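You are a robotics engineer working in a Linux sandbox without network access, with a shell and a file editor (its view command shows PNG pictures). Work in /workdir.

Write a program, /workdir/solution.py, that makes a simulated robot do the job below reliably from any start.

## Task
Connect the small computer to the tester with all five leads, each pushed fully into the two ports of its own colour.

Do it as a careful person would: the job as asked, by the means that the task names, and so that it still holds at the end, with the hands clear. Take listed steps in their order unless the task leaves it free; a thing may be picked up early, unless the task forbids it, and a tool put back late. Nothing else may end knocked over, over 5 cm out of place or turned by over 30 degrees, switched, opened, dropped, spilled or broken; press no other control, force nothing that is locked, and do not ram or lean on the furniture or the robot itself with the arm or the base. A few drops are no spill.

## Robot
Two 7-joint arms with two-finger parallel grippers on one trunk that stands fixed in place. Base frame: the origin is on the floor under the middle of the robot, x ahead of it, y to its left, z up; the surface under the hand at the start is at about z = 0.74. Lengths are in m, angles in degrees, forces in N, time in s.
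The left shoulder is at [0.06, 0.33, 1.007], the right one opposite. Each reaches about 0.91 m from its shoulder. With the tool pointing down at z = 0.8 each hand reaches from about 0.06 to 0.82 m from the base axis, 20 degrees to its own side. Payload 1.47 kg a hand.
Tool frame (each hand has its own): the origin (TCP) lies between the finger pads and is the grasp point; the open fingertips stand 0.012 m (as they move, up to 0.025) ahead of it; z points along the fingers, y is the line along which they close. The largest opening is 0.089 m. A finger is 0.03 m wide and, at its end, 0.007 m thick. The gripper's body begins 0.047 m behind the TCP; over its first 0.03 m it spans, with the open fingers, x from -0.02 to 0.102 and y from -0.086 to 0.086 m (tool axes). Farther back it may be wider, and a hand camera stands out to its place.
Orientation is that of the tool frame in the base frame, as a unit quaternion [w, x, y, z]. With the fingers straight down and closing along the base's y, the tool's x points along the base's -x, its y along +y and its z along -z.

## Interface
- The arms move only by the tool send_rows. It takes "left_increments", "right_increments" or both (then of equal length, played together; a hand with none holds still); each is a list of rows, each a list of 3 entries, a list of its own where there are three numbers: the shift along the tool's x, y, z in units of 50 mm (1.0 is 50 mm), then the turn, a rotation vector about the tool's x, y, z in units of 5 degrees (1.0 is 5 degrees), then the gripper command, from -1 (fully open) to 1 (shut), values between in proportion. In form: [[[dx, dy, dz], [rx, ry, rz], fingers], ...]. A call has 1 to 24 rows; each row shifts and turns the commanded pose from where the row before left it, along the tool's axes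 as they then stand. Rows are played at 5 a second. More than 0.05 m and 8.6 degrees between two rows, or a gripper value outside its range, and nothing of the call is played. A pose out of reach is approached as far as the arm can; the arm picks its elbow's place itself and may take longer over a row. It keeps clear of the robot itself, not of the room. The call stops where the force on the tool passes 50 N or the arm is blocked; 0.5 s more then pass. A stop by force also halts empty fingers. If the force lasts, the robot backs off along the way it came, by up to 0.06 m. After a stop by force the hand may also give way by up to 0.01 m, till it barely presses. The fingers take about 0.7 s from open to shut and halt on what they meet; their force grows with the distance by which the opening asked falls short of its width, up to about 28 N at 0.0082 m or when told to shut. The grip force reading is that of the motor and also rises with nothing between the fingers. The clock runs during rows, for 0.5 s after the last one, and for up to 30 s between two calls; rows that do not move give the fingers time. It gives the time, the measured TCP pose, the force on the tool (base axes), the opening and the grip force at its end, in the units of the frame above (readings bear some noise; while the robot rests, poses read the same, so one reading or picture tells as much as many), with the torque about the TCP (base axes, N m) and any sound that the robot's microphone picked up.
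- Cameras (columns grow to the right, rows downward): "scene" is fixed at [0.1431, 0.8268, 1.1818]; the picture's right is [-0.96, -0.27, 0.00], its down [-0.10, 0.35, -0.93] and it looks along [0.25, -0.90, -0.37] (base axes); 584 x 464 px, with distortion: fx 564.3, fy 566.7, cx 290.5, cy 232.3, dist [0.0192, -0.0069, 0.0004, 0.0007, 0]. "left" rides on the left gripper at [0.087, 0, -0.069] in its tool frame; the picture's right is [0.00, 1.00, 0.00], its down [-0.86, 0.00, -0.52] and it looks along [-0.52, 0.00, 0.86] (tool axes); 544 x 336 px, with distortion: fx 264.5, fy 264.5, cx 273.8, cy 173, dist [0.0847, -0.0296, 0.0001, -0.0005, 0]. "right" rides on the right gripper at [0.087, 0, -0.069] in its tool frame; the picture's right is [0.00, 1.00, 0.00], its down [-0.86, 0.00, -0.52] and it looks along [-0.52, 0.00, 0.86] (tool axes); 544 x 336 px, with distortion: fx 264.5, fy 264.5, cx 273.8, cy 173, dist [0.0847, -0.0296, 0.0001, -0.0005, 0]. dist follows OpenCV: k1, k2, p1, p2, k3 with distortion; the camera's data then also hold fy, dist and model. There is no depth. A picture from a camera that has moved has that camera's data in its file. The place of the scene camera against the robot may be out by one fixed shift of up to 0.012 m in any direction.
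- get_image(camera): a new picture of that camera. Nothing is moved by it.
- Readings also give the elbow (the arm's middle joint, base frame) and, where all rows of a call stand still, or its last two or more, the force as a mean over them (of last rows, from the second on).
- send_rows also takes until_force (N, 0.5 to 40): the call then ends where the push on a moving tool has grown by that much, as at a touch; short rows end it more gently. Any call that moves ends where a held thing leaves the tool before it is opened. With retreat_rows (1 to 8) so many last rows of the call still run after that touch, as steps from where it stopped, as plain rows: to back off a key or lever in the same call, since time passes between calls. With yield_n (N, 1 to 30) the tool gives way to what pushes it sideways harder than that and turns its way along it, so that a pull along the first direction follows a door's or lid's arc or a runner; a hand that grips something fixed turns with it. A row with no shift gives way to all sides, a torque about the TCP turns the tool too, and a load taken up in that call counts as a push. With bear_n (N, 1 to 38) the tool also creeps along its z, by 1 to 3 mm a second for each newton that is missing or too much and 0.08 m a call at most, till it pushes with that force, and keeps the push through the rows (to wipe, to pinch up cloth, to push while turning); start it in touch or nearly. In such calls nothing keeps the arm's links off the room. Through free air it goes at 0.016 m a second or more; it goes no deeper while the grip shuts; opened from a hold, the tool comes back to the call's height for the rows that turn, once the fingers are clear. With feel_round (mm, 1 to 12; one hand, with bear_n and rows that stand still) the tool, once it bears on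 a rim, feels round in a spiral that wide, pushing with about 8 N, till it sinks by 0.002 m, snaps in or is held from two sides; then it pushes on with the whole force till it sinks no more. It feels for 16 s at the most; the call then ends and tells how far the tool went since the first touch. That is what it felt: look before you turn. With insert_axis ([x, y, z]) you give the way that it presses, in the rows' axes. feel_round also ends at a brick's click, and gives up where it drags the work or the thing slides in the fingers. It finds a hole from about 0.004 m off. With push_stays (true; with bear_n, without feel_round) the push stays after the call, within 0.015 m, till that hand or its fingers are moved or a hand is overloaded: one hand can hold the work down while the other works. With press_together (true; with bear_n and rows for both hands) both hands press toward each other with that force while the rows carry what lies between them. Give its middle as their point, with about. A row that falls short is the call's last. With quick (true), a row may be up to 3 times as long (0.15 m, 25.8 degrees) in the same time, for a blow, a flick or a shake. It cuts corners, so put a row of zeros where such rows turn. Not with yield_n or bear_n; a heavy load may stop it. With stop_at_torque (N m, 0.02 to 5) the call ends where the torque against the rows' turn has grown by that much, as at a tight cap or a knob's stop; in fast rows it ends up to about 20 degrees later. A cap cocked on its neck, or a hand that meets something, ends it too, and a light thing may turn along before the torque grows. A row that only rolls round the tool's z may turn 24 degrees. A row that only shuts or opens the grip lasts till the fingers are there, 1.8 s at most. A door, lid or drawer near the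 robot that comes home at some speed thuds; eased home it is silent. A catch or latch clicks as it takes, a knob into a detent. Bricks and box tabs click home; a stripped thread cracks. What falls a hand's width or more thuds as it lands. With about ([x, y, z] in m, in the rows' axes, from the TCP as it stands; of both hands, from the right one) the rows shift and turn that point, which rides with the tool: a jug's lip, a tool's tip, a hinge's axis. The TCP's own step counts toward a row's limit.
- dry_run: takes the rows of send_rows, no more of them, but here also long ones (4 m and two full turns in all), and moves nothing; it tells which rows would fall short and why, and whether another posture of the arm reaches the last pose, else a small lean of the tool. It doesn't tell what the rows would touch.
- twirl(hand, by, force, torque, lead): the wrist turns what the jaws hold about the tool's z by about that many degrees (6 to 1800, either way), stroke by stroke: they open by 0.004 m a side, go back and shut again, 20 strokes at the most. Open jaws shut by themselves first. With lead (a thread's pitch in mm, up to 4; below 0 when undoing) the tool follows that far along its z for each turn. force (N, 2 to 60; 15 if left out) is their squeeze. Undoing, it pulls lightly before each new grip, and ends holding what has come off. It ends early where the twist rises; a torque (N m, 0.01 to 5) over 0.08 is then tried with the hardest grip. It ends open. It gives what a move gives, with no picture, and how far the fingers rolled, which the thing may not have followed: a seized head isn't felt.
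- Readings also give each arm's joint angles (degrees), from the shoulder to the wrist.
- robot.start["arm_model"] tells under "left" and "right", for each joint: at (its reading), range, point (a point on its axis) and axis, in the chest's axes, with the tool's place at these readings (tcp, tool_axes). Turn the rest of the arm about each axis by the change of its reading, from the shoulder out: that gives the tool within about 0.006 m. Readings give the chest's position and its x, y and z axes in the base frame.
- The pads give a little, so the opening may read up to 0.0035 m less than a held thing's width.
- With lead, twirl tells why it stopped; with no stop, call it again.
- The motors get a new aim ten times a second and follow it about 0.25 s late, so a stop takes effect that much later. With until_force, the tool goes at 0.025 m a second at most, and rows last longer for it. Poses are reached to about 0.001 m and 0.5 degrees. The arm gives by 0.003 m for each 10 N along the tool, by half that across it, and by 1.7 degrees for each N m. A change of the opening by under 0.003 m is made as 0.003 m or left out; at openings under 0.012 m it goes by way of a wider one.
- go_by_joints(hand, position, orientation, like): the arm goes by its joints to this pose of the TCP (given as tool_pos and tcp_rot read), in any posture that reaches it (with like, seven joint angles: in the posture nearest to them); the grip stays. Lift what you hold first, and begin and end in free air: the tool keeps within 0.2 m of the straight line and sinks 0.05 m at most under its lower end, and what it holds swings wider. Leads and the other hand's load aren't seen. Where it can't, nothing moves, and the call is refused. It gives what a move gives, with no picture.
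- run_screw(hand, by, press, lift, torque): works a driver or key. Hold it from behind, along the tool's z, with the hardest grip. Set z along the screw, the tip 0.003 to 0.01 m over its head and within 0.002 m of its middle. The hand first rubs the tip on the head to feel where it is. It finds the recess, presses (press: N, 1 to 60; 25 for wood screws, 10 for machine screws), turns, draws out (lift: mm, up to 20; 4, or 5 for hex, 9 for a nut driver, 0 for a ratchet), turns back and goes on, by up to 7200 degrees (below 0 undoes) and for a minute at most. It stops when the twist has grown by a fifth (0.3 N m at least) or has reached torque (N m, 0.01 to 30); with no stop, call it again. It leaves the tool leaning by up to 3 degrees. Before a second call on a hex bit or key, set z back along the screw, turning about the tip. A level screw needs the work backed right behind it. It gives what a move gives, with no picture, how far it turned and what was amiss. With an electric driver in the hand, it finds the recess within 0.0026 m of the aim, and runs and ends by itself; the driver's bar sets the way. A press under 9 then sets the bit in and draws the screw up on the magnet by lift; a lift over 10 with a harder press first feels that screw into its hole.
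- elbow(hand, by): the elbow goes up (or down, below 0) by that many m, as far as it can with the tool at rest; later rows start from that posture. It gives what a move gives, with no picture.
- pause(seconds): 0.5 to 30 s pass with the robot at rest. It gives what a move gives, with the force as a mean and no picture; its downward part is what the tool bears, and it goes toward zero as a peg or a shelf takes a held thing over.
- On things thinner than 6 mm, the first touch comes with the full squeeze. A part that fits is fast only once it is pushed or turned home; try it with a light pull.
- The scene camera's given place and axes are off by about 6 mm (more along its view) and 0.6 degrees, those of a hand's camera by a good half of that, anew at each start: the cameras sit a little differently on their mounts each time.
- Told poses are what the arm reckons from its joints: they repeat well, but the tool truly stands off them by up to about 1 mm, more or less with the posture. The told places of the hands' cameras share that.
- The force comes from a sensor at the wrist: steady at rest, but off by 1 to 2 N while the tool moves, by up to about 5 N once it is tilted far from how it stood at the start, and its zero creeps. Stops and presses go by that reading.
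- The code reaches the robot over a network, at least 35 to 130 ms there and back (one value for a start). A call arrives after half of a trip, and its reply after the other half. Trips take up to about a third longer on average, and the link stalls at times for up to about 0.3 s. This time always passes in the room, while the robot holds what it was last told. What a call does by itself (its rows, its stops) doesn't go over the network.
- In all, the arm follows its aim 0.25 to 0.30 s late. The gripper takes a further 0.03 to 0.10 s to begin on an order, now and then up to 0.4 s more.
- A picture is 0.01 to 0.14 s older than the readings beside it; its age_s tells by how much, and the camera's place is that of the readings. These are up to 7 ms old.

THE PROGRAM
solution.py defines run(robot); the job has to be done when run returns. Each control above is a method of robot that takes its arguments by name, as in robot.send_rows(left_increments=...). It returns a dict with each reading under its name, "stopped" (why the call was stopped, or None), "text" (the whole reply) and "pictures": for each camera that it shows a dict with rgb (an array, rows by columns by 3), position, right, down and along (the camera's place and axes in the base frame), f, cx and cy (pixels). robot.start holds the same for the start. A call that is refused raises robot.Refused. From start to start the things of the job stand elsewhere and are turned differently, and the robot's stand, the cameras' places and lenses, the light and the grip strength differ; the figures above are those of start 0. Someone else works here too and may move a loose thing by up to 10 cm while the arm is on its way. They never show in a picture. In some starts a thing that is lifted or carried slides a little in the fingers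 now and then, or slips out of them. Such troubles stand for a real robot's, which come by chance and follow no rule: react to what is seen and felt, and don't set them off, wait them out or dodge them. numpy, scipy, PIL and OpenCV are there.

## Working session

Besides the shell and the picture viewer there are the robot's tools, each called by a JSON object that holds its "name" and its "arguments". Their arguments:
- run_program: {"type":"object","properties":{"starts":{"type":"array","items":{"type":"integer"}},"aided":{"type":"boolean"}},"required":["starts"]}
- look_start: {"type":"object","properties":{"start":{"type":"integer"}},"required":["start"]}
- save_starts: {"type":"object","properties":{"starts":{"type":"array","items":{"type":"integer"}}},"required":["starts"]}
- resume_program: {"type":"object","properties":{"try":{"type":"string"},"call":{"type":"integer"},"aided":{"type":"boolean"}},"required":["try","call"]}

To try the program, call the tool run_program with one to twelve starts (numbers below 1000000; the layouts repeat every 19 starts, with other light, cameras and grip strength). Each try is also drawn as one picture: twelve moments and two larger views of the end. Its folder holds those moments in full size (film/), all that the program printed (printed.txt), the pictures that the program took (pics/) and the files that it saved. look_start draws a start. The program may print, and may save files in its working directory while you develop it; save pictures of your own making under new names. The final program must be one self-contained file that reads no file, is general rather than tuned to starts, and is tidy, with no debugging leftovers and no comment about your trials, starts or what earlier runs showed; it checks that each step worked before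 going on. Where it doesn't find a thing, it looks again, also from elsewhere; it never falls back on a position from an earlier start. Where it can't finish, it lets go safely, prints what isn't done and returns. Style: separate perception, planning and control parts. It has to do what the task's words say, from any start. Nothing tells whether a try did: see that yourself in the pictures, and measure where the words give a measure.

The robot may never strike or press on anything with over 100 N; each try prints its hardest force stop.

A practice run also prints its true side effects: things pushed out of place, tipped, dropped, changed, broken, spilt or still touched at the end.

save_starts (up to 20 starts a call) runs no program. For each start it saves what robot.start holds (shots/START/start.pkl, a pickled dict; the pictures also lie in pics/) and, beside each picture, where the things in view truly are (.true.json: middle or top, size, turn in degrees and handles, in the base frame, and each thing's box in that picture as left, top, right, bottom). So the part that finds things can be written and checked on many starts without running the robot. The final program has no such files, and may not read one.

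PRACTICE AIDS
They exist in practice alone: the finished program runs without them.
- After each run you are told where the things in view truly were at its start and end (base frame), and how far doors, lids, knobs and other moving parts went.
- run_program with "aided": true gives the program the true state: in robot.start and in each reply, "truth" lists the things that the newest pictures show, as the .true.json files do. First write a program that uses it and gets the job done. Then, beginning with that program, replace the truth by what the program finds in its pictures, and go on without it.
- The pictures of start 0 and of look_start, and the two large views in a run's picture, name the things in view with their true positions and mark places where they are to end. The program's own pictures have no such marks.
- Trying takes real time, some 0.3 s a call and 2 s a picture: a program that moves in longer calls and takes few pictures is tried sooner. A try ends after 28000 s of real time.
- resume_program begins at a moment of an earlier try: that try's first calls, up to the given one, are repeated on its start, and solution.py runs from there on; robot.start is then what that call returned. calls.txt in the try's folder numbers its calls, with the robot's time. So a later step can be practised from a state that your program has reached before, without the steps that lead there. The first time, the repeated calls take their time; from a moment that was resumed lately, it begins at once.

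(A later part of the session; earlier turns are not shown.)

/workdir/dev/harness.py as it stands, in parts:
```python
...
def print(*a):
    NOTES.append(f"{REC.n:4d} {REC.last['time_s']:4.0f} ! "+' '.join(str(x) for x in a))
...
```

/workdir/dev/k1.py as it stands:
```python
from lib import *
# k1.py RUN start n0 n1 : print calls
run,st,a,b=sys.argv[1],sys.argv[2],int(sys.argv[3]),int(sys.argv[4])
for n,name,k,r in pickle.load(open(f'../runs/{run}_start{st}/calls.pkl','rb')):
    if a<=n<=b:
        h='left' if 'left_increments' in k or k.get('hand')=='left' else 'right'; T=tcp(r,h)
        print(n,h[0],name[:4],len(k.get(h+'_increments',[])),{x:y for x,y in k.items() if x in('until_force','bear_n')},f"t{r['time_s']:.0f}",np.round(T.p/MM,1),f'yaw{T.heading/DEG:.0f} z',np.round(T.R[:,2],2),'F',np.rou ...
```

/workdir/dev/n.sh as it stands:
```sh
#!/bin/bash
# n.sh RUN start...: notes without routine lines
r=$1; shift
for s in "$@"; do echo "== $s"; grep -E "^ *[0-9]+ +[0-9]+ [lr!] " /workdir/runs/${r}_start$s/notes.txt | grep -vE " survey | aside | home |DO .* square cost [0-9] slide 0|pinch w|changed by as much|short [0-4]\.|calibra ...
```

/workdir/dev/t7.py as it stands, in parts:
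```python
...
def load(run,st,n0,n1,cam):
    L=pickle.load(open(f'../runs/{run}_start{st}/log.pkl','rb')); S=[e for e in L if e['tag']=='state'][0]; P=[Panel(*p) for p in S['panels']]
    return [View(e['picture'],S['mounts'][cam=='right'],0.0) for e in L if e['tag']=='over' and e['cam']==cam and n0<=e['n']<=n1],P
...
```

{"name": "run_program", "arguments": {"starts": [19,21,22,23,24,25,26,31,32,33,35,36]}}

```text
start 19: the program ran to its end; ended at 1165 s after 681 calls; force stops 0; side effects: none; picture: runs/021_start19/film.png
truly, at the start (base frame, m): white keyboard lead middle [0.323, -0.102, 0.742]; white keyboard plug middle [0.306, 0.157, 0.745], turned 4.0 degrees; white keyboard plug middle [0.341, -0.361, 0.745], turned -176.0 degrees; blue video lead middle [0.371, 0.077, 0.742]; blue video plug middle [0.369, 0.325, 0.745], turned 1.0 degrees; blue video plug middle [0.374, -0.17, 0.745], turned -180.0 degrees; red power lead middle [0.44, -0.112, 0.742]; red power plug middle [0.405, 0.141, 0.746], turned 1.0 degrees; red power plug middle [0.478, -0.367, 0.746], turned -173.0 degrees; yellow network lead middle [0.419, 0.082, 0.744]; yellow network plug middle [0.406, 0.331, 0.747], turned 4.0 degrees; yellow network plug middle [0.439, -0.163, 0.747], turned -166.0 degrees; green sound lead middle [0.544, -0.089, 0.742]; green sound plug middle [0.49, 0.167, 0.745], turned 12.0 degrees; green sound plug middle [0.6, -0.345, 0.745], turned -168.0 degrees; tester middle [0.618, -0.155, 0.8], turned -96.0 degrees
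truly, at the end (base frame, m): white keyboard lead middle [0.396, -0.063, 0.758]; white keyboard plug middle [0.531, 0.047, 0.78], turned -92.0 degrees; white keyboard plug middle [0.514, -0.187, 0.781], turned -96.0 degrees; blue video lead middle [0.43, 0.071, 0.757]; blue video plug middle [0.541, 0.219, 0.78], turned -93.0 degrees; blue video plug middle [0.524, -0.101, 0.78], turned -96.0 degrees; red power lead middle [0.439, 0.015, 0.757]; red power plug middle [0.538, 0.176, 0.78], turned -92.0 degrees; red power plug middle [0.529, -0.059, 0.781], turned -96.0 degrees; yellow network lead middle [0.43, 0.03, 0.757]; yellow network plug middle [0.538, 0.134, 0.78], turned -95.0 degrees; yellow network plug middle [0.521, -0.144, 0.781], turned -97.0 degrees; green sound lead middle [0.508, -0.12, 0.743]; green sound plug middle [0.399, 0.1, 0.747], turned 34.0 degrees; green sound plug middle [0.447, -0.316, 0.745], turned 133.0 degrees; new board middle [0.425, 0.535, 0.759], turned -90.0 degrees
21 setbacks;  681 1165 ! Not plugged in: green at the computer, green at the tester.

start 21: the program ran to its end; ended at 754 s after 472 calls; force stops 0; side effects: none; picture: runs/021_start21/film.png
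truly, at the start (base frame, m): white keyboard lead middle [0.248, -0.119, 0.742]; white keyboard plug middle [0.236, 0.141, 0.745], turned 3.0 degrees; white keyboard plug middle [0.26, -0.378, 0.745], turned -177.0 degrees; blue video lead middle [0.321, -0.107, 0.742]; blue video plug middle [0.322, 0.141, 0.745], turned 0.0 degrees; blue video plug middle [0.321, -0.354, 0.745], turned 180.0 degrees; red power lead middle [0.41, 0.011, 0.744]; red power plug middle [0.385, 0.264, 0.746], turned 10.0 degrees; red power plug middle [0.411, -0.236, 0.746], turned -164.0 degrees; yellow network lead middle [0.411, -0.068, 0.743]; yellow network plug middle [0.41, 0.179, 0.748], turned -3.0 degrees; yellow network plug middle [0.393, -0.314, 0.747], turned 171.0 degrees; green sound lead middle [0.433, -0.082, 0.742]; green sound plug middle [0.443, 0.18, 0.745], turned -2.0 degrees; green sound plug middle [0.425, -0.344, 0.745], turned 178.0 degrees; tester middle [0.575, -0.203, 0.8], turned -92.0 degrees
truly, at the end (base frame, m): white keyboard lead middle [0.343, -0.118, 0.758]; white keyboard plug middle [0.465, 0.001, 0.78], turned -90.0 degrees; white keyboard plug middle [0.474, -0.242, 0.78], turned -92.0 degrees; blue video lead middle [0.372, 0.004, 0.757]; blue video plug middle [0.464, 0.172, 0.78], turned -89.0 degrees; blue video plug middle [0.477, -0.156, 0.78], turned -92.0 degrees; red power lead middle [0.366, 0.006, 0.757]; red power plug middle [0.465, 0.13, 0.78], turned -90.0 degrees; red power plug middle [0.479, -0.113, 0.78], turned -91.0 degrees; yellow network lead middle [0.392, -0.049, 0.763]; yellow network plug middle [0.465, 0.087, 0.78], turned -93.0 degrees; yellow network plug middle [0.478, -0.199, 0.78], turned -92.0 degrees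; green sound lead middle [0.371, -0.098, 0.757]; green sound plug middle [0.467, 0.044, 0.78], turned -90.0 degrees; green sound plug middle [0.475, -0.285, 0.78], turned -92.0 degrees; new board middle [0.375, 0.485, 0.759], turned -90.0 degrees
1 setbacks;  472  754 ! All five leads are connected.

start 22: the program ran to its end; ended at 699 s after 431 calls; force stops 0; side effects: none; picture: runs/021_start22/film.png
truly, at the start (base frame, m): white keyboard lead middle [0.296, -0.154, 0.742]; white keyboard plug middle [0.263, 0.1, 0.745], turned 7.0 degrees; white keyboard plug middle [0.323, -0.409, 0.745], turned -173.0 degrees; blue video lead middle [0.286, -0.07, 0.743]; blue video plug middle [0.321, 0.172, 0.745], turned -8.0 degrees; blue video plug middle [0.248, -0.313, 0.745], turned 169.0 degrees; red power lead middle [0.3, 0.022, 0.745]; red power plug middle [0.274, 0.275, 0.746], turned 8.0 degrees; red power plug middle [0.287, -0.231, 0.746], turned 179.0 degrees; yellow network lead middle [0.443, 0.058, 0.743]; yellow network plug middle [0.495, 0.301, 0.747], turned -11.0 degrees; yellow network plug middle [0.366, -0.178, 0.747], turned 156.0 degrees; green sound lead middle [0.402, -0.015, 0.743]; green sound plug middle [0.403, 0.248, 0.745], turned 1.0 degrees; green sound plug middle [0.414, -0.276, 0.745], turned -180.0 degrees; small computer middle [0.576, 0.07, 0.779], turned -92.0 degrees
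truly, at the end (base frame, m): white keyboard lead middle [0.359, -0.137, 0.758]; white keyboard plug middle [0.474, -0.012, 0.78], turned -92.0 degrees; white keyboard plug middle [0.491, -0.266, 0.78], turned -91.0 degrees; blue video lead middle [0.389, -0.014, 0.757]; blue video plug middle [0.48, 0.159, 0.78], turned -91.0 degrees; blue video plug middle [0.492, -0.18, 0.78], turned -91.0 degrees; red power lead middle [0.378, -0.023, 0.755]; red power plug middle [0.479, 0.116, 0.78], turned -91.0 degrees; red power plug middle [0.492, -0.137, 0.78], turned -90.0 degrees; yellow network lead middle [0.405, -0.039, 0.758]; yellow network plug middle [0.479, 0.074, 0.78], turned -92.0 degrees; yellow network plug middle [0.493, -0.222, 0.78], turned 88.0 degrees; green sound lead middle [0.405, -0.114, 0.756]; green sound plug middle [0.478, 0.031, 0.78], turned -92.0 degrees; green sound plug middle [0.493, -0.309, 0.78], turned -79.0 degrees; new board middle [0.375, 0.485, 0.759], turned -90.0 degrees
1 setbacks;  431  699 ! All five leads are connected.

start 23: the program ran to its end; ended at 662 s after 418 calls; force stops 0; side effects: none; picture: runs/021_start23/film.png
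truly, at the start (base frame, m): white keyboard lead middle [0.382, -0.153, 0.742]; white keyboard plug middle [0.365, 0.106, 0.745], turned 4.0 degrees; white keyboard plug middle [0.399, -0.412, 0.745], turned -176.0 degrees; blue video lead middle [0.431, 0.012, 0.742]; blue video plug middle [0.448, 0.258, 0.745], turned -4.0 degrees; blue video plug middle [0.413, -0.235, 0.745], turned 176.0 degrees; red power lead middle [0.504, -0.176, 0.744]; red power plug middle [0.554, 0.076, 0.746], turned -18.0 degrees; red power plug middle [0.495, -0.434, 0.746], turned 174.0 degrees; yellow network lead middle [0.516, -0.142, 0.743]; yellow network plug middle [0.476, 0.104, 0.747], turned 12.0 degrees; yellow network plug middle [0.579, -0.383, 0.747], turned -163.0 degrees; green sound lead middle [0.51, -0.084, 0.744]; green sound plug middle [0.54, 0.175, 0.745], turned -4.0 degrees; green sound plug middle [0.51, -0.34, 0.746], turned -164.0 degrees; tester middle [0.658, -0.2, 0.8], turned -92.0 degrees
truly, at the end (base frame, m): white keyboard lead middle [0.444, -0.114, 0.758]; white keyboard plug middle [0.577, 0.012, 0.78], turned -86.0 degrees; white keyboard plug middle [0.557, -0.239, 0.78], turned -92.0 degrees; blue video lead middle [0.466, 0.017, 0.759]; blue video plug middle [0.566, 0.183, 0.78], turned -86.0 degrees; blue video plug middle [0.56, -0.153, 0.78], turned -92.0 degrees; red power lead middle [0.494, -0.047, 0.761]; red power plug middle [0.569, 0.14, 0.78], turned -86.0 degrees; red power plug middle [0.562, -0.111, 0.78], turned -91.0 degrees; yellow network lead middle [0.512, -0.103, 0.752]; yellow network plug middle [0.573, 0.097, 0.78], turned -86.0 degrees; yellow network plug middle [0.564, -0.343, 0.747], turned -168.0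 degrees; green sound lead middle [0.49, -0.083, 0.756]; green sound plug middle [0.577, 0.055, 0.78], turned -87.0 degrees; green sound plug middle [0.558, -0.282, 0.78], turned -93.0 degrees; new board middle [0.475, 0.485, 0.759], turned -90.0 degrees
5 setbacks;  418  662 ! Not plugged in: yellow at the tester.

start 24: the program ran to its end; ended at 669 s after 440 calls; force stops 0; side effects: none; picture: runs/021_start24/film.png
truly, at the start (base frame, m): white keyboard lead middle [0.325, -0.136, 0.742]; white keyboard plug middle [0.305, 0.123, 0.745], turned 4.0 degrees; white keyboard plug middle [0.344, -0.394, 0.745], turned -176.0 degrees; blue video lead middle [0.294, 0.022, 0.742]; blue video plug middle [0.306, 0.269, 0.745], turned -3.0 degrees; blue video plug middle [0.282, -0.225, 0.745], turned 177.0 degrees; red power lead middle [0.415, -0.104, 0.742]; red power plug middle [0.38, 0.154, 0.746], turned 8.0 degrees; red power plug middle [0.451, -0.361, 0.746], turned -172.0 degrees; yellow network lead middle [0.417, 0.018, 0.743]; yellow network plug middle [0.378, 0.265, 0.747], turned 9.0 degrees; yellow network plug middle [0.454, -0.229, 0.747], turned -175.0 degrees; green sound lead middle [0.456, -0.027, 0.742]; green sound plug middle [0.443, 0.235, 0.745], turned 3.0 degrees; green sound plug middle [0.467, -0.288, 0.745], turned 177.0 degrees; tester middle [0.621, -0.22, 0.8], turned -91.0 degrees
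truly, at the end (base frame, m): white keyboard lead middle [0.407, -0.132, 0.757]; white keyboard plug middle [0.539, -0.006, 0.78], turned -82.0 degrees; white keyboard plug middle [0.521, -0.261, 0.78], turned -91.0 degrees; blue video lead middle [0.422, -0.01, 0.759]; blue video plug middle [0.515, 0.164, 0.78], turned -82.0 degrees; blue video plug middle [0.523, -0.175, 0.78], turned -91.0 degrees; red power lead middle [0.412, -0.034, 0.756]; red power plug middle [0.521, 0.122, 0.78], turned -82.0 degrees; red power plug middle [0.523, -0.132, 0.78], turned -90.0 degrees; yellow network lead middle [0.418, -0.058, 0.758]; yellow network plug middle [0.529, 0.08, 0.78], turned -83.0 degrees; yellow network plug middle [0.524, -0.218, 0.78], turned -91.0 degrees; green sound lead middle [0.434, -0.113, 0.756]; green sound plug middle [0.535, 0.037, 0.78], turned -82.0 degrees; green sound plug middle [0.523, -0.304, 0.78], turned -91.0 degrees; new board middle [0.425, 0.485, 0.759], turned -90.0 degrees
1 setbacks;  440  669 ! All five leads are connected.

start 25: the program ran to its end; ended at 945 s after 900 calls; force stops 0; side effects: none; picture: runs/021_start25/film.png
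truly, at the start (base frame, m): white keyboard lead middle [0.282, -0.002, 0.742]; white keyboard plug middle [0.291, 0.257, 0.745], turned -2.0 degrees; white keyboard plug middle [0.275, -0.261, 0.745], turned 178.0 degrees; blue video lead middle [0.238, -0.07, 0.742]; blue video plug middle [0.229, 0.176, 0.745], turned -3.0 degrees; blue video plug middle [0.241, -0.316, 0.745], turned 173.0 degrees; red power lead middle [0.398, -0.135, 0.743]; red power plug middle [0.356, 0.119, 0.746], turned 9.0 degrees; red power plug middle [0.43, -0.392, 0.746], turned -173.0 degrees; yellow network lead middle [0.411, -0.059, 0.743]; yellow network plug middle [0.406, 0.185, 0.747], turned 0.0 degrees; yellow network plug middle [0.393, -0.301, 0.747], turned -177.0 degrees; green sound lead middle [0.484, 0.024, 0.742]; green sound plug middle [0.508, 0.285, 0.745], turned -5.0 degrees; green sound plug middle [0.461, -0.237, 0.745], turned 175.0 degrees; tester middle [0.579, -0.217, 0.8], turned -89.0 degrees
truly, at the end (base frame, m): white keyboard lead middle [0.31, -0.04, 0.749]; white keyboard plug middle [0.277, -0.254, 0.745], turned 171.0 degrees; blue video lead middle [0.332, 0.016, 0.754]; blue video plug middle [0.487, 0.166, 0.78], turned -97.0 degrees; blue video plug middle [0.263, -0.216, 0.745], turned 177.0 degrees; red power lead middle [0.385, -0.056, 0.751]; red power plug middle [0.481, 0.124, 0.78], turned -97.0 degrees; red power plug middle [0.419, -0.305, 0.746], turned -167.0 degrees; yellow network lead middle [0.407, -0.058, 0.752]; yellow network plug middle [0.478, 0.081, 0.78], turned -98.0 degrees; yellow network plug middle [0.392, -0.296, 0.747], turned 178.0 degrees; green sound lead middle [0.415, -0.032, 0.757]; green sound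 plug middle [0.412, -0.235, 0.745], turned -179.0 degrees; tester middle [0.579, -0.217, 0.8], turned -89.0 degrees; small computer middle [0.574, 0.069, 0.779], turned -97.0 degrees
38 setbacks;  900  944 !        ~~~~^^ |   File "solution.py", line 1493, in connect_a_plug |     hanging = self.check_panel() |   File "solution.py", line 1553, in check_panel |     view = self.arm.look_from(pose

start 26: the program ran to its end; ended at 763 s after 493 calls; force stops 0; side effects: none; picture: runs/021_start26/film.png
truly, at the start (base frame, m): white keyboard lead middle [0.354, 0.006, 0.742]; white keyboard plug middle [0.372, 0.264, 0.745], turned -4.0 degrees; white keyboard plug middle [0.335, -0.253, 0.745], turned 176.0 degrees; blue video lead middle [0.476, -0.064, 0.744]; blue video plug middle [0.479, 0.168, 0.745], turned -24.0 degrees; blue video plug middle [0.512, -0.304, 0.745], turned -177.0 degrees; red power lead middle [0.446, -0.135, 0.744]; red power plug middle [0.506, 0.106, 0.746], turned -31.0 degrees; red power plug middle [0.424, -0.391, 0.746], turned 169.0 degrees; yellow network lead middle [0.436, 0.029, 0.743]; yellow network plug middle [0.454, 0.278, 0.747], turned 0.0 degrees; yellow network plug middle [0.426, -0.221, 0.747], turned 174.0 degrees; green sound lead middle [0.425, 0.057, 0.744]; green sound plug middle [0.41, 0.306, 0.745], turned 5.0 degrees; green sound plug middle [0.494, -0.152, 0.746], turned -120.0 degrees; tester middle [0.64, -0.215, 0.8], turned -90.0 degrees
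truly, at the end (base frame, m): white keyboard lead middle [0.436, -0.106, 0.762]; white keyboard plug middle [0.529, -0.014, 0.78], turned -94.0 degrees; white keyboard plug middle [0.541, -0.258, 0.78], turned -90.0 degrees; blue video lead middle [0.446, -0.015, 0.756]; blue video plug middle [0.54, 0.157, 0.78], turned -93.0 degrees; blue video plug middle [0.541, -0.172, 0.78], turned -90.0 degrees; red power lead middle [0.433, -0.036, 0.755]; red power plug middle [0.538, 0.115, 0.78], turned -94.0 degrees; red power plug middle [0.541, -0.129, 0.78], turned -89.0 degrees; yellow network lead middle [0.451, -0.04, 0.759]; yellow network plug middle [0.535, 0.072, 0.78], turned -96.0 degrees; yellow network plug middle [0.543, -0.215, 0.78], turned -91.0 degrees; green sound lead middle [0.436, -0.117, 0.762]; green sound plug middle [0.534, 0.029, 0.78], turned -94.0 degrees; green sound plug middle [0.543, -0.301, 0.78], turned 91.0 degrees; new board middle [0.425, 0.485, 0.759], turned -90.0 degrees
5 setbacks;  493  763 ! All five leads are connected.

start 31: the program ran to its end; ended at 773 s after 491 calls; force stops 0; side effects: none; picture: runs/021_start31/film.png
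truly, at the start (base frame, m): white keyboard lead middle [0.392, -0.246, 0.743]; white keyboard plug middle [0.314, 0.002, 0.745], turned 18.0 degrees; white keyboard plug middle [0.456, -0.497, 0.745], turned -167.0 degrees; blue video lead middle [0.354, -0.104, 0.742]; blue video plug middle [0.371, 0.143, 0.745], turned -3.0 degrees; blue video plug middle [0.339, -0.352, 0.745], turned 176.0 degrees; red power lead middle [0.458, -0.182, 0.742]; red power plug middle [0.464, 0.078, 0.746], turned -1.0 degrees; red power plug middle [0.454, -0.441, 0.746], turned 179.0 degrees; yellow network lead middle [0.538, -0.051, 0.743]; yellow network plug middle [0.58, 0.194, 0.747], turned -8.0 degrees; yellow network plug middle [0.509, -0.297, 0.747], turned 179.0 degrees; green sound lead middle [0.53, -0.227, 0.742]; green sound plug middle [0.542, 0.025, 0.745], turned -20.0 degrees; green sound plug middle [0.523, -0.485, 0.745], turned 177.0 degrees; tester middle [0.667, -0.331, 0.8], turned -95.0 degrees
truly, at the end (base frame, m): white keyboard lead middle [0.443, -0.248, 0.757]; white keyboard plug middle [0.574, -0.128, 0.78], turned -86.0 degrees; white keyboard plug middle [0.565, -0.365, 0.78], turned -95.0 degrees; blue video lead middle [0.464, -0.115, 0.761]; blue video plug middle [0.562, 0.044, 0.78], turned -86.0 degrees; blue video plug middle [0.572, -0.279, 0.78], turned -98.0 degrees; red power lead middle [0.468, -0.156, 0.756]; red power plug middle [0.565, 0.001, 0.78], turned -86.0 degrees; red power plug middle [0.576, -0.237, 0.78], turned -94.0 degrees; yellow network lead middle [0.477, -0.155, 0.756]; yellow network plug middle [0.569, -0.041, 0.78], turned -88.0 degrees; yellow network plug middle [0.57, -0.323, 0.78], turned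 -94.0 degrees; green sound lead middle [0.483, -0.23, 0.754]; green sound plug middle [0.573, -0.085, 0.78], turned -86.0 degrees; green sound plug middle [0.564, -0.409, 0.78], turned -95.0 degrees; new board middle [0.475, 0.385, 0.759], turned -90.0 degrees
0 setbacks;  491  773 ! All five leads are connected.

start 32: the program ran to its end; ended at 1032 s after 638 calls; force stops 0; side effects: none; picture: runs/021_start32/film.png
truly, at the start (base frame, m): white keyboard lead middle [0.304, 0.095, 0.742]; white keyboard plug middle [0.285, 0.354, 0.745], turned 4.0 degrees; white keyboard plug middle [0.324, -0.164, 0.745], turned -176.0 degrees; blue video lead middle [0.396, 0.066, 0.743]; blue video plug middle [0.409, 0.313, 0.745], turned -4.0 degrees; blue video plug middle [0.397, -0.182, 0.747], turned -177.0 degrees; red power lead middle [0.381, -0.022, 0.743]; red power plug middle [0.383, 0.231, 0.746], turned -13.0 degrees; red power plug middle [0.386, -0.278, 0.746], turned -180.0 degrees; yellow network lead middle [0.506, -0.115, 0.743]; yellow network plug middle [0.475, 0.133, 0.747], turned 5.0 degrees; yellow network plug middle [0.551, -0.36, 0.747], turned -168.0 degrees; green sound lead middle [0.447, -0.031, 0.742]; green sound plug middle [0.457, 0.23, 0.745], turned -2.0 degrees; green sound plug middle [0.439, -0.293, 0.745], turned 178.0 degrees; small computer middle [0.637, 0.123, 0.779], turned -90.0 degrees
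truly, at the end (base frame, m): white keyboard lead middle [0.413, -0.047, 0.757]; white keyboard plug middle [0.537, 0.038, 0.78], turned -91.0 degrees; white keyboard plug middle [0.515, -0.202, 0.78], turned -94.0 degrees; blue video lead middle [0.43, 0.055, 0.758]; blue video plug middle [0.539, 0.21, 0.78], turned -90.0 degrees; blue video plug middle [0.52, -0.116, 0.78], turned -94.0 degrees; red power lead middle [0.433, 0.008, 0.756]; red power plug middle [0.539, 0.167, 0.78], turned -90.0 degrees; red power plug middle [0.524, -0.073, 0.78], turned -93.0 degrees; yellow network lead middle [0.434, -0.041, 0.756]; yellow network plug middle [0.54, 0.123, 0.78], turned -89.0 degrees; yellow network plug middle [0.52, -0.159, 0.78], turned -94.0 degrees; green sound lead middle [0.441, -0.065, 0.755]; green sound plug middle [0.54, 0.081, 0.78], turned -91.0 degrees; green sound plug middle [0.515, -0.245, 0.78], turned -94.0 degrees; new board middle [0.425, 0.535, 0.759], turned -90.0 degrees
0 setbacks;  638 1032 ! All five leads are connected.

start 33: the program ran to its end; ended at 574 s after 379 calls; force stops 0; side effects: none; picture: runs/021_start33/film.png
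truly, at the start (base frame, m): white keyboard lead middle [0.283, -0.024, 0.743]; white keyboard plug middle [0.308, 0.23, 0.745], turned -2.0 degrees; white keyboard plug middle [0.283, -0.281, 0.745], turned -176.0 degrees; blue video lead middle [0.293, -0.086, 0.744]; blue video plug middle [0.262, 0.156, 0.746], turned 9.0 degrees; blue video plug middle [0.312, -0.33, 0.745], turned 180.0 degrees; red power lead middle [0.356, -0.045, 0.742]; red power plug middle [0.363, 0.215, 0.746], turned -1.0 degrees; red power plug middle [0.351, -0.305, 0.746], turned 179.0 degrees; yellow network lead middle [0.415, 0.002, 0.743]; yellow network plug middle [0.436, 0.246, 0.747], turned -4.0 degrees; yellow network plug middle [0.389, -0.235, 0.747], turned -170.0 degrees; green sound lead middle [0.405, -0.112, 0.743]; green sound plug middle [0.391, 0.149, 0.745], turned 3.0 degrees; green sound plug middle [0.413, -0.374, 0.745], turned -177.0 degrees; small computer middle [0.567, 0.005, 0.779], turned -87.0 degrees
truly, at the end (base frame, m): white keyboard lead middle [0.371, -0.153, 0.757]; white keyboard plug middle [0.474, -0.086, 0.78], turned -87.0 degrees; white keyboard plug middle [0.478, -0.31, 0.78], turned -91.0 degrees; blue video lead middle [0.366, -0.077, 0.759]; blue video plug middle [0.463, 0.086, 0.78], turned -86.0 degrees; blue video plug middle [0.478, -0.224, 0.78], turned -91.0 degrees; red power lead middle [0.379, -0.054, 0.756]; red power plug middle [0.466, 0.043, 0.78], turned -87.0 degrees; red power plug middle [0.479, -0.182, 0.78], turned -90.0 degrees; yellow network lead middle [0.388, -0.103, 0.757]; yellow network plug middle [0.47, 0.0, 0.78], turned -87.0 degrees; yellow network plug middle [0.48, -0.267, 0.78], turned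 -91.0 degrees; green sound lead middle [0.393, -0.167, 0.756]; green sound plug middle [0.473, -0.043, 0.78], turned -87.0 degrees; green sound plug middle [0.48, -0.353, 0.78], turned -91.0 degrees; pink foam pad middle [0.375, 0.435, 0.743], turned -90.0 degrees
0 setbacks;  379  574 ! All five leads are connected.

start 35: the program ran to its end; ended at 568 s after 380 calls; force stops 0; side effects: none; picture: runs/021_start35/film.png
truly, at the start (base frame, m): white keyboard lead middle [0.278, -0.143, 0.742]; white keyboard plug middle [0.268, 0.116, 0.745], turned 2.0 degrees; white keyboard plug middle [0.287, -0.402, 0.745], turned -178.0 degrees; blue video lead middle [0.347, 0.001, 0.743]; blue video plug middle [0.373, 0.248, 0.745], turned -4.0 degrees; blue video plug middle [0.314, -0.244, 0.745], turned 173.0 degrees; red power lead middle [0.342, -0.029, 0.742]; red power plug middle [0.314, 0.225, 0.746], turned 8.0 degrees; red power plug middle [0.369, -0.284, 0.746], turned -175.0 degrees; yellow network lead middle [0.406, -0.094, 0.744]; yellow network plug middle [0.428, 0.148, 0.747], turned -19.0 degrees; yellow network plug middle [0.411, -0.341, 0.747], turned 179.0 degrees; green sound lead middle [0.411, -0.02, 0.743]; green sound plug middle [0.414, 0.24, 0.745], turned -1.0 degrees; green sound plug middle [0.409, -0.28, 0.75], turned -176.0 degrees; tester middle [0.577, -0.216, 0.8], turned -89.0 degrees
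truly, at the end (base frame, m): white keyboard lead middle [0.35, -0.136, 0.758]; white keyboard plug middle [0.471, -0.012, 0.78], turned -93.0 degrees; white keyboard plug middle [0.479, -0.261, 0.78], turned -89.0 degrees; blue video lead middle [0.383, -0.003, 0.761]; blue video plug middle [0.479, 0.16, 0.78], turned -92.0 degrees; blue video plug middle [0.477, -0.175, 0.78], turned -90.0 degrees; red power lead middle [0.367, -0.025, 0.756]; red power plug middle [0.477, 0.117, 0.78], turned -93.0 degrees; red power plug middle [0.476, -0.132, 0.78], turned -88.0 degrees; yellow network lead middle [0.374, -0.086, 0.756]; yellow network plug middle [0.477, 0.074, 0.78], turned -93.0 degrees; yellow network plug middle [0.48, -0.218, 0.78], turned -89.0 degrees; green sound lead middle [0.394, -0.108, 0.758]; green sound plug middle [0.475, 0.031, 0.78], turned -93.0 degrees; green sound plug middle [0.482, -0.304, 0.78], turned 90.0 degrees; tester middle [0.577, -0.216, 0.8], turned -89.0 degrees
0 setbacks;  380  568 ! All five leads are connected.

start 36: the program ran to its end; ended at 813 s after 517 calls; force stops 0; side effects: none; picture: runs/021_start36/film.png
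truly, at the start (base frame, m): white keyboard lead middle [0.395, 0.004, 0.742]; white keyboard plug middle [0.359, 0.261, 0.745], turned 8.0 degrees; white keyboard plug middle [0.43, -0.253, 0.745], turned -172.0 degrees; blue video lead middle [0.4, -0.185, 0.743]; blue video plug middle [0.408, 0.061, 0.746], turned -2.0 degrees; blue video plug middle [0.388, -0.431, 0.745], turned 177.0 degrees; red power lead middle [0.45, -0.142, 0.742]; red power plug middle [0.446, 0.117, 0.746], turned 1.0 degrees; red power plug middle [0.455, -0.402, 0.746], turned -179.0 degrees; yellow network lead middle [0.549, -0.037, 0.743]; yellow network plug middle [0.596, 0.209, 0.747], turned -5.0 degrees; yellow network plug middle [0.495, -0.28, 0.747], turned 169.0 degrees; green sound lead middle [0.559, -0.059, 0.743]; green sound plug middle [0.564, 0.202, 0.745], turned 2.0 degrees; green sound plug middle [0.55, -0.32, 0.745], turned 178.0 degrees; small computer middle [0.678, 0.003, 0.779], turned -88.0 degrees
truly, at the end (base frame, m): white keyboard lead middle [0.462, -0.161, 0.763]; white keyboard plug middle [0.582, -0.085, 0.78], turned -89.0 degrees; white keyboard plug middle [0.568, -0.31, 0.78], turned -92.0 degrees; blue video lead middle [0.473, -0.082, 0.764]; blue video plug middle [0.577, 0.086, 0.78], turned -88.0 degrees; blue video plug middle [0.572, -0.223, 0.78], turned -92.0 degrees; red power lead middle [0.465, -0.103, 0.756]; red power plug middle [0.579, 0.044, 0.78], turned -88.0 degrees; red power plug middle [0.574, -0.18, 0.78], turned -92.0 degrees; yellow network lead middle [0.479, -0.122, 0.756]; yellow network plug middle [0.582, 0.001, 0.78], turned -89.0 degrees; yellow network plug middle [0.572, -0.266, 0.78], turned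 -92.0 degrees; green sound lead middle [0.485, -0.158, 0.761]; green sound plug middle [0.583, -0.042, 0.78], turned -89.0 degrees; green sound plug middle [0.569, -0.352, 0.78], turned 87.0 degrees; new board middle [0.475, 0.435, 0.759], turned -90.0 degrees
1 setbacks;  517  813 ! All five leads are connected.
```

```bash
cd /workdir/dev && W=110 ./n.sh 021 19 23 25 | cut -c1-5000
```

```text
== 19
18 r PEEL green 96 [584 -284];42 r PEEL green 148 [530 -277];46 r short 9;46 ! something is in the way the green plug;53 r PEEL green 211 [530 -277];56 r short 9;56 ! something is in the way the green plug;62 r PEEL green 207 [530 -277];65 r short 8;65 ! something is in the way the green plug;71 r PEEL green 286 [529 -277];75 r short 8;75 ! something is in the way the green plug;123 l green rake 85 slide 58 [498 137] 107;134 l green pinch 76 [484 134] 111;149 l green rake 110 slide 45 [485 135] 109;162 l green square 21 [446 120] 123;280 l green square 67 slide 48 [447 122] 123;301 l green square 120 [453 117] 123;305 l short 5;305 ! something is in the way the green plug;317 l green square 151 slide 42 [450 123] 121;335 l green pinch 117 [450 123] 121;352 l green rake 141 slide 73 [453 124] 116;365 l green pinch 139 [398 91] 126;419 r red rake 85 slide 52 [466 -234] -80;559 r green square 49 slide 18 [495 -349] -80;577 r green square 83 slide 36 [494 -349] -81;593 r green rake 85 slide 45 [495 -349] -85;606 ! there is no room for the hand the green plug;614 r green rake 115 slide 45 [478 -339] -100;625 r green rake 140 slide 54 [457 -313] -129;638 r green rake 170 slide 77 [448 -278] -158;650 r green pinch 190 [465 -328] -121;667 r green rake 190 slide 49 [465 -329] -120;681 ! Not plugged in: green the computer, green the tester.;
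== 23
31 l green rake 93 slide 53 [539 166] 86;42 l red rake 91 slide 53 [551 71] 70;123 l red square 27 slide 24 [502 88] 85;158 l yellow square 27 slide 18 [471 101] 82;231 r red square 26 slide 18 [497 -329] -85;269 ! there is no room for the hand the yellow lead;275 ! there is no room for the hand the yellow lead;316 r blue square 68 [419 -224] -92;349 r green rake 85 slide 59 [513 -301] -85;400 ! there is no room for the hand the yellow lead;406 ! there is no room for the hand the yellow lead;412 ! there is no room for the hand the yellow lead;418 ! Not plugged in: yellow the tester.;
== 25
28 l PEEL green 84 [494 123];129 l STUCK [-5 0 1] [-22 1 2];143 l STUCK [-1 -0 0] [-20 -0 1];152 l panel moved [-5 8 0 -2 ];285 l green rake 91 slide 51 [454 -214] -71;307 ! the left hand does not see its panel;324 ! the left hand does not see its panel;341 ! the left hand does not see its panel;358 ! the left hand does not see its panel;375 ! the left hand does not see its panel;391 ! the left hand does not see its panel;407 ! the left hand does not see its panel;424 ! the left hand does not see its panel;440 ! the left hand does not see its panel;456 ! the left hand does not see its panel;472 ! the left hand does not see its panel;488 ! the left hand does not see its panel;504 ! the left hand does not see its panel;520 ! the left hand does not see its panel;537 ! the left hand does not see its panel;553 ! the left hand does not see its panel;569 ! the left hand does not see its panel;586 ! the left hand does not see its panel;603 ! the left hand does not see its panel;620 ! the left hand does not see its panel;637 ! the left hand does not see its panel;654 ! the left hand does not see its panel;671 ! the left hand does not see its panel;688 ! the left hand does not see its panel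;703 ! : out of reach;721 ! the right hand does not see its panel;737 ! the right hand does not see its panel;753 ! the right hand does not see its panel;769 ! the right hand does not see its panel;785 ! the right hand does not see its panel;801 ! the right hand does not see its panel;817 ! the right hand does not see its panel;833 ! the right hand does not see its panel;849 ! the right hand does not see its panel;865 ! the right hand does not see its panel;881 ! the right hand does not see its panel;897 ! the right hand does not see its panel;900 ! ~~~~^^ | File "solution.py", line 1493, in connect_a_plug | hanging = self.check_panel() | File "solutio;
```

```bash
cd /workdir/dev && W=90 ./n.sh 021 21 22 24 26 31 32 33 35 36 | cut -c1-2500
```

```text
== 21
67 l green rake 93 slide 62 [441 170] 90;84 l yellow square 39 slide 48 [367 170] 99;117 l green rake 110 slide 67 [395 140] 88;128 l green pinch 119 [387 141] 92;291 r yellow pinch 101 [355 -36] -34;312 r ROLLED yellow 13;315 r meeting [72, -9, -30, 159, -155, 43, -17] [-1 -3 1];320 r felt 11 [-0 -0 -0] [0 -1 -1] [29, 24, 5, 91, 19, 76, -35];323 r felt 8 [-0 0 0] [0 1 -0] [21, 25, 16, 91, 14, 75, -122];331 r turned 90 tip 8 -> 14;369 r red square 86 [402 -223] -65;472 ! All five leads are connected.;
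== 22
168 l yellow rake 83 slide 46 [494 293] 79;181 l yellow pinch 76 [449 296] 104;348 r red square 32 [292 -234] -108;351 r short 7;351 ! something is in the way the red plug;361 r blue square 30 slide 30 [269 -245] -110;396 r red square 46 slide 12 [324 -235] -141;431 ! All five leads are connected.;
== 24
70 l STUCK [-3 -0 1] [-22 1 2];246 r short 5;246 ! something is in the way the red plug;256 r red square 46 slide 12 [445 -310] -80;327 r yellow rake 83 slide 68 [452 -213] -84;340 r yellow square 26 slide 18 [385 -231] -103;440 ! All five leads are connected.;
== 26
105 l red rake 85 slide 65 [504 102] 60;148 l red rake 113 slide 52 [450 124] 89;165 l red pinch 107 [427 121] 103;168 l short 9;168 ! something is in the way the red plug;182 l red pinch 141 [427 121] 103;185 l short 9;185 ! something is in the way the red plug;199 l red rake 146 slide 49 [427 122] 103;253 l red square 27 slide 24 [418 121] 111;327 r blue rake 91 slide 52 [510 -223] -64;338 r green rake 85 slide 58 [473 -188] -55;418 r yellow square 36 slide 42 [414 -223] -78;453 r green square 24 slide 18 [414 -180] -92;493 ! All five leads are connected.;
== 31
84 l yellow pinch 76 [580 185] 81;103 l green rake 91 slide 51 [540 17] 70;353 r yellow pinch 83 [515 -300] -124;435 r green rake 85 slide 60 [526 -456] -97;462 r panel unseen;491 ! All five leads are connected.;
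== 32
22 r PEEL yellow 90 [524 -286];249 r blue square 71 [392 -167] -87;253 r ROLLED blue 21;257 r meeting [104, 46, -56, 147, 10, -54, -141] [1 0 0];262 r felt 4 [-0 -2 -0] [0 -3 -1] [6, 20, 19, 98, 12, 76, -39];265 r felt 14 [0 -0 0] [0 -2 -0] [-3, 22, 31, 98, 8, 75, -126];271 r turned 0 tip 14 -> 20;291 r STUCK [-7 0 0] [-23 -1 2];317 r ROLLED blue 20;321 r meeting [107, 49, -60, 148, 7, -54, -135] [0 0 0];326 r felt 4 [0 -0 -0] [-0 -0 0] [-10, 24, 40, 98, 5, 75, -33];329 r felt 14 [-0 -0 -0] [0 -2 0 ] [-23, 30, 56, 99, -4, 74, -116];335 r turned 0 tip 14 -> 20;439 r STUCK [-6 0 2] [-22 -0 1];459 r STUCK [6 -0 8] [-23 0 4];517 r yellow rake 91 slide 70 [497 -164] -42;538 r ROLLED yellow 13;541 r meeting [62, 1, -19, 148, -157, 40, -12] [0 -0 0];546 r felt 13 [0 0 -0] [-0 0 -0] [-10, 36, 52, 89, -6, 77, -22];549 r felt 8 [0 -0 0] [1 -2 0 ] [-18, 47, 69, 88, -21, 80, -102];557 r turned 90 tip 8 -> 14;578 r STUCK [-5 0 -2] [-21 -1 2];634 r panel moved [2 -0 0 -0];638 ! All five leads are connected.;
== 33
379 ! All five leads are connected.;
== 35
99 l yellow square 22 [426 142] 70;325 r STUCK [-5 -0 -0] [-22 -2 2];380 ! All five leads are connected.;
== 36
27 l PEEL yellow 84 [581 125];206 l STUCK [-7 -0 0] [-21 2 3];226 l ROLLED blue 19;230 l meeting [22, 16, 24, 130, -151, 39, -23] [-0 0 -0];235 l felt 4 [-0 0 -0] [-1 0 -0] [58, 38, -55, 86, 44, 94, -62];238 l felt 14 [0 -0 0] [0 -1 0] [51, 32, -42, 87, 36, 89, -148];244 l turned -0 tip 14 -> 19;276 l green pinch 84 [564 196] 90;436 r green rake 85 slide 80 [529 -308] -95;483 r green square 30 slide 30 [470 -298] -116;517 ! All five leads are connected.;
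```

```bash
cd /workdir/dev && python k1.py 021 25 283 310 260; cat v1.py
```

```text
284 l send 5 {} t433 [492.8 288.1 939.1] yaw90 z [-0.   -0.37 -0.93] F [-0.2 -1.2  0.7] T [ 0.21 -0.03  0.01] w0.0 
286 l send 24 {} t440 [ 429.5 -117.5  917.3] yaw-103 z [ 0.33 -0.01 -0.94] F [ 0.1 -1.   0.3] T [0.15 0.04 0.05] w0.0 
287 l send 7 {} t442 [ 418.8 -185.6  833. ] yaw-74 z [ 0.36  0.1  -0.93] F [ 0.5 -1.1  0.7] T [0.14 0.11 0.06] w0.0 
288 l send 3 {} t443 [ 436.6 -180.3  786.7] yaw-74 z [ 0.36  0.1  -0.93] F [ 0.3 -0.9  0.7] T [0.12 0.08 0.06] w0.0 
289 l send 7 {'until_force': 4} t445 [ 444.3 -178.6  768.5] yaw-74 z [ 0.36  0.1  -0.93] F [ 0.4 -0.8  0.6] T [0.11 0.09 0.05] w0.0 
290 l send 6 {'until_force': 8} t448 [ 395.1 -192.   768.6] yaw-74 z [ 0.36  0.1  -0.93] F [ 1.  -0.7  0.9] T [0.11 0.09 0.04] w0.0 
291 l send 9 {} t450 [ 384.8 -194.8  914. ] yaw-74 z [ 0.36  0.1  -0.93] F [ 0.4 -0.9  0.6] T [0.11 0.09 0.04] w0.0 
292 l send 3 {} t451 [ 384.7 -194.3 1001.2] yaw-74 z [ 0.36  0.1  -0.93] F [ 0.5 -1.   0.4] T [0.14 0.08 0.05] w0.0 
293 l go_b 0 {} t459 [ 385.7 -194.4 1000.1] yaw-74 z [ 0.36  0.1  -0.93] F [ 0.6 -0.9  0.4] T [0.12 0.1  0.06] w0.0 
294 l send 24 {} t460 [ 390.8 -175.6  995.2] yaw-93 z [ 0.35 -0.01 -0.94] F [ 0.9 -1.   0.3] T [0.16 0.12 0.04] w88.8 
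296 l send 24 {} t461 [ 390.4 -175.9  995. ] yaw-93 z [ 0.35 -0.   -0.94] F [ 0.4 -1.   0.5] T [0.15 0.08 0.04] w88.8 
298 l send 24 {} t463 [ 390.4 -175.9  995. ] yaw-93 z [ 0.35 -0.   -0.94] F [ 0.3 -1.   0.5] T [0.15 0.07 0.05] w88.8 
300 l send 24 {} t464 [ 390.4 -175.9  995. ] yaw-93 z [ 0.35 -0.   -0.94] F [ 0.4 -1.1  0.5] T [0.17 0.08 0.05] w88.8 
302 l send 24 {} t466 [ 390.4 -175.9  995. ] yaw-93 z [ 0.35 -0.   -0.94] F [ 0.4 -0.9  0.3] T [0.14 0.07 0.04] w88.8 
304 l send 24 {} t467 [ 390.4 -175.9  995. ] yaw-93 z [ 0.35 -0.   -0.94] F [ 0.5 -1.1  0.4] T [0.16 0.08 0.05] w88.8 
306 l send 24 {} t468 [ 390.4 -175.9  995. ] yaw-93 z [ 0.35 -0.   -0.94] F [ 0.4 -1.   0.3] T [0.15 0.08 0.05] w88.8 
308 l send 1 {} t470 [ 390.4 -175.9  995. ] yaw-93 z [ 0.35 -0.   -0.94] F [ 0.4 -1.   0.5] T [0.15 0.09 0.05] w0.0 
309 l send 2 {} t472 [ 388.3 -176.5  999.4] yaw-93 z [ 0.35 -0.   -0.94] F [ 0.5 -1.   0.5] T [0.14 0.09 0.05] w0.0 
310 l go_b 0 {} t473 [ 390.2 -174.7  999.8] yaw-93 z [ 0.35 -0.   -0.94] F [ 0.4 -0.9  0.5] T [0.12 0.08 0.04] w0.0 
from lib import *
# usage: v1.py run cols start:tag[:k] or start:N (first picture at or after call N)
run,cols=sys.argv[1],int(sys.argv[2]); ims=[]
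for a in sys.argv[3:]:
    st,tag,*k=a.split(':'); L=[e for e in pickle.load(open(glob.glob(f'../runs/{run}_start{st}')[0]+'/log.pkl','rb')) if 'picture' in e]
    es=[e for e in L if e['n']>=int(tag)][:1] if tag.isdigit() else [e for e in L if e['tag'].startswith(tag)]
    if k: es=[es[int(j)] for j in k[0].split(',')]
    for e in es:
        im=np.ascontiguousarray(e['picture']['rgb'][::-1,::-1] if e['cam']!='scene' else e['picture']['rgb']).copy(); cv2.putText(im,f"{st} {e['n']} {e['cam'][0]} {e['tag']}",(4,330),0,.55,(255,255,0),1); ims.append(im)
tile(ims,cols)
```

View /workdir/runs/021_start25/film.png

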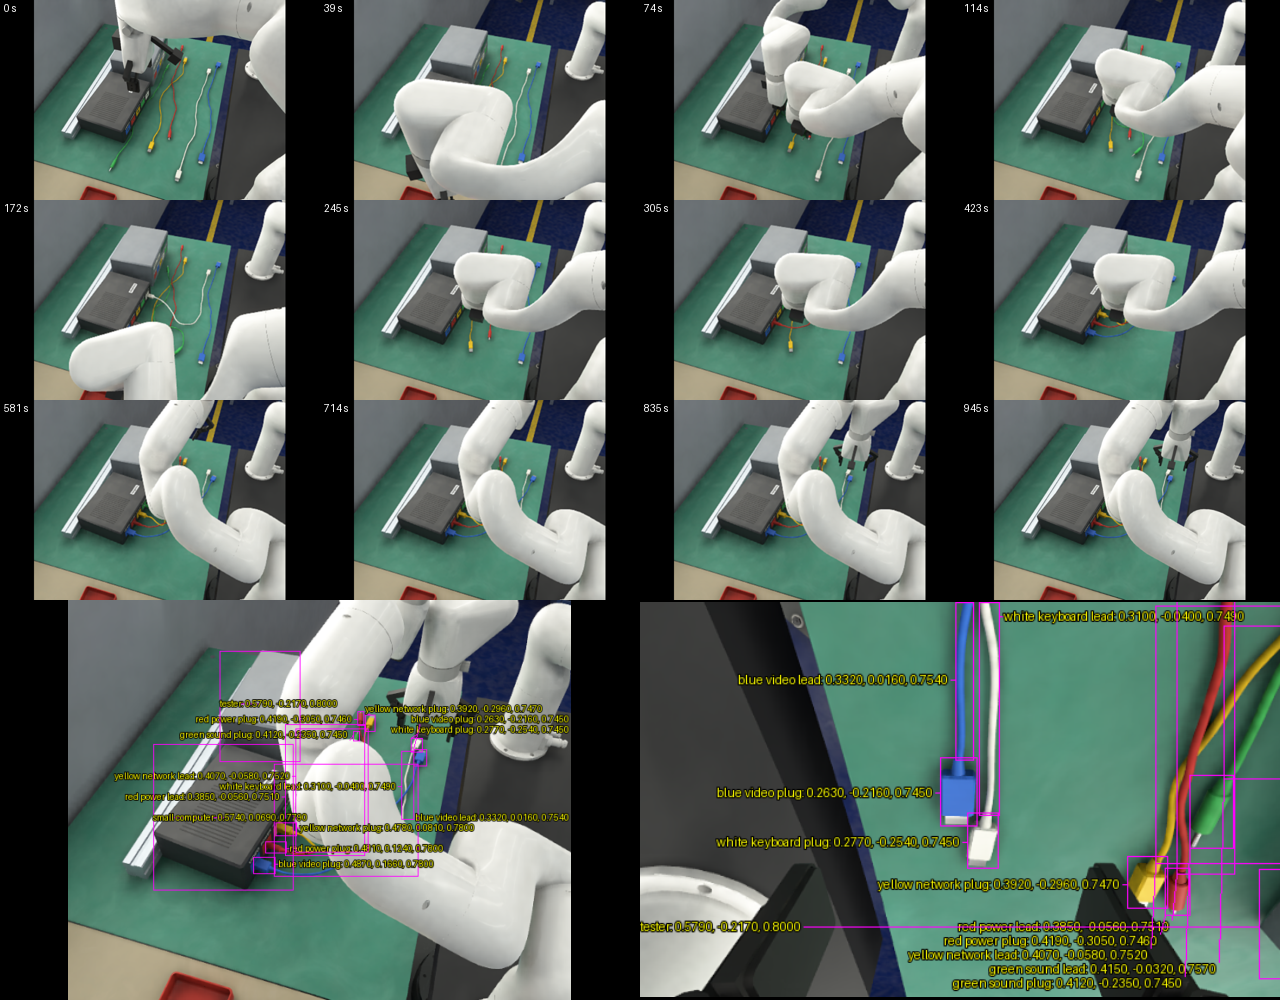

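```bash
cd /workdir/dev && sed -n 1,45p ../runs/021_start25/notes.txt | cut -c1-150; python - <<'E'
import pickle
c=pickle.load(open('../runs/021_start25/calls.pkl','rb'))
for n,name,k,r in c:
    if n in(292,293,294,310): print(n,name,r['left_joint angles'],r['stopped'],r['text'][:300].replace('\n',' | '))
E
```

```text
  12   16 l calibrated 0.92
  19   27 r calibrated 0.90
  28   44 l PEEL green cost 84 [494. 123.]
  32   51 l pinch w 10.4
  51   89 l aside [ 13. -33.]
  66  117 l survey 2 ['w1.0sq0', 'g1.1sq3', 'y1.0sq0', 'r1.0sq0', 'b1.1sq0']
  68  119 l DO white square cost 0 slide 0 at [291. 251.] 88
  90  158 l home [-0.1  0.2  0.1] [-11.   0.   0.]
 101  172 l survey 2 ['g1.1sq0', 'y1.0sq0', 'r1.0sq0', 'b1.1sq0']
 103  176 l DO green square cost 0 slide 0 at [314. 172.] 60
 129  215 l STUCK [-5.2  0.6  1.1] [-22.   1.   2.]
 143  230 l STUCK [-1.1 -0.9  0.8] [-20.  -0.   1.]
 146  234 ! the left arm fell short: stopped in row 3 (left hand): the force on the tool changed by as much as was asked; the commanded pose now lies 
 152  240 l panel moved [-5.98  8.42  0.   -2.8 ]
 162  256 l survey 5 ['g1.1ra91', 'y1.1sq0', 'r1.1sq0', 'b1.1sq0']
 164  259 l DO red square cost 0 slide 0 at [357. 115.] 101
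 189  294 l home [0.4 0.2 0.7] [-12.  -0.  -0.]
 206  318 l survey 5 ['g1.1ra91', 'y1.1sq0', 'b1.1sq0']
 208  321 l DO yellow square cost 0 slide 0 at [410. 177.] 111
 228  351 l home [-0.8 -0.   0.1] [-13.   1.   1.]
 245  374 l survey 5 ['g1.1ra91', 'b1.1sq0']
 247  377 l DO blue square cost 0 slide 0 at [230. 172.] 87
 268  411 l home [-0.4  0.5  0.5] [-13.   0.   1.]
 285  433 l survey 5 ['g1.1ra91']
 285  433 l DO green rake cost 91 slide 51 at [ 454. -214.] -71
 307  468 ! the left hand does not see its panel
 324  484 ! the left hand does not see its panel
 341  497 ! the left hand does not see its panel
 358  510 ! the left hand does not see its panel
 375  523 ! the left hand does not see its panel
 391  535 ! the left hand does not see its panel
 407  547 ! the left hand does not see its panel
 424  560 ! the left hand does not see its panel
 440  572 ! the left hand does not see its panel
 456  584 ! the left hand does not see its panel
 472  596 ! the left hand does not see its panel
 488  608 ! the left hand does not see its panel
 504  620 ! the left hand does not see its panel
 520  632 ! the left hand does not see its panel
 537  645 ! the left hand does not see its panel
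 553  658 ! the left hand does not see its panel
 569  670 ! the left hand does not see its panel
 586  684 ! the left hand does not see its panel
 603  697 ! the left hand does not see its panel
 620  710 ! the left hand does not see its panel
292 send_rows [100.1, 32.2, -47.1, 81.9, 2.0, 68.7, 164.4] None time_s: 451.4 | left_tool_pos: [0.3847, -0.1943, 1.0012] | left_tcp_rot: [0.116, 0.59, 0.785, 0.151] | left_force: [0.5, -1.0, 0.4] | left_torque: [0.14, 0.08, 0.05] | left_width: 0.0 | left_grasp_force: 22.9 | left_joint angles: [100.1, 32.2, -47.1, 81.9, 2.0, 68.7, 164.4] | left_elbow: [0.0651, 0.1401, 1.2359] | ri
293 go_by_joints [37.3, 30.6, 40.0, 79.3, -41.8, 79.3, -171.5] None time_s: 458.7 | left_tool_pos: [0.3857, -0.1944, 1.0001] | left_tcp_rot: [0.115, 0.589, 0.785, 0.151] | left_force: [0.6, -0.9, 0.4] | left_torque: [0.12, 0.1, 0.06] | left_width: 0.0 | left_grasp_force: 21.9 | left_joint angles: [37.3, 30.6, 40.0, 79.3, -41.8, 79.3, -171.5] | left_elbow: [0.1859, 0.1922, 1.2391] | r
294 send_rows [9.6, 70.2, 104.7, 88.7, -90.9, 107.7, -175.5] None time_s: 460.1 | left_tool_pos: [0.3908, -0.1756, 0.9952] | left_tcp_rot: [0.125, 0.714, 0.677, 0.127] | left_force: [0.9, -1.0, 0.3] | left_torque: [0.16, 0.12, 0.04] | left_width: 0.0888 | left_grasp_force: 0.1 | left_joint angles: [9.6, 70.2, 104.7, 88.7, -90.9, 107.7, -175.5] | left_elbow: [0.3192, 0.235, 1.1188
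310 go_by_joints [9.1, 66.3, 101.9, 88.1, -87.0, 105.1, -175.2] None time_s: 473.0 | left_tool_pos: [0.3902, -0.1747, 0.9998] | left_tcp_rot: [0.124, 0.711, 0.68, 0.128] | left_force: [0.4, -0.9, 0.5] | left_torque: [0.12, 0.08, 0.04] | left_width: 0.0 | left_grasp_force: 22.5 | left_joint angles: [9.1, 66.3, 101.9, 88.1, -87.0, 105.1, -175.2] | left_elbow: [0.312, 0.2381, 1.135] | ri
```

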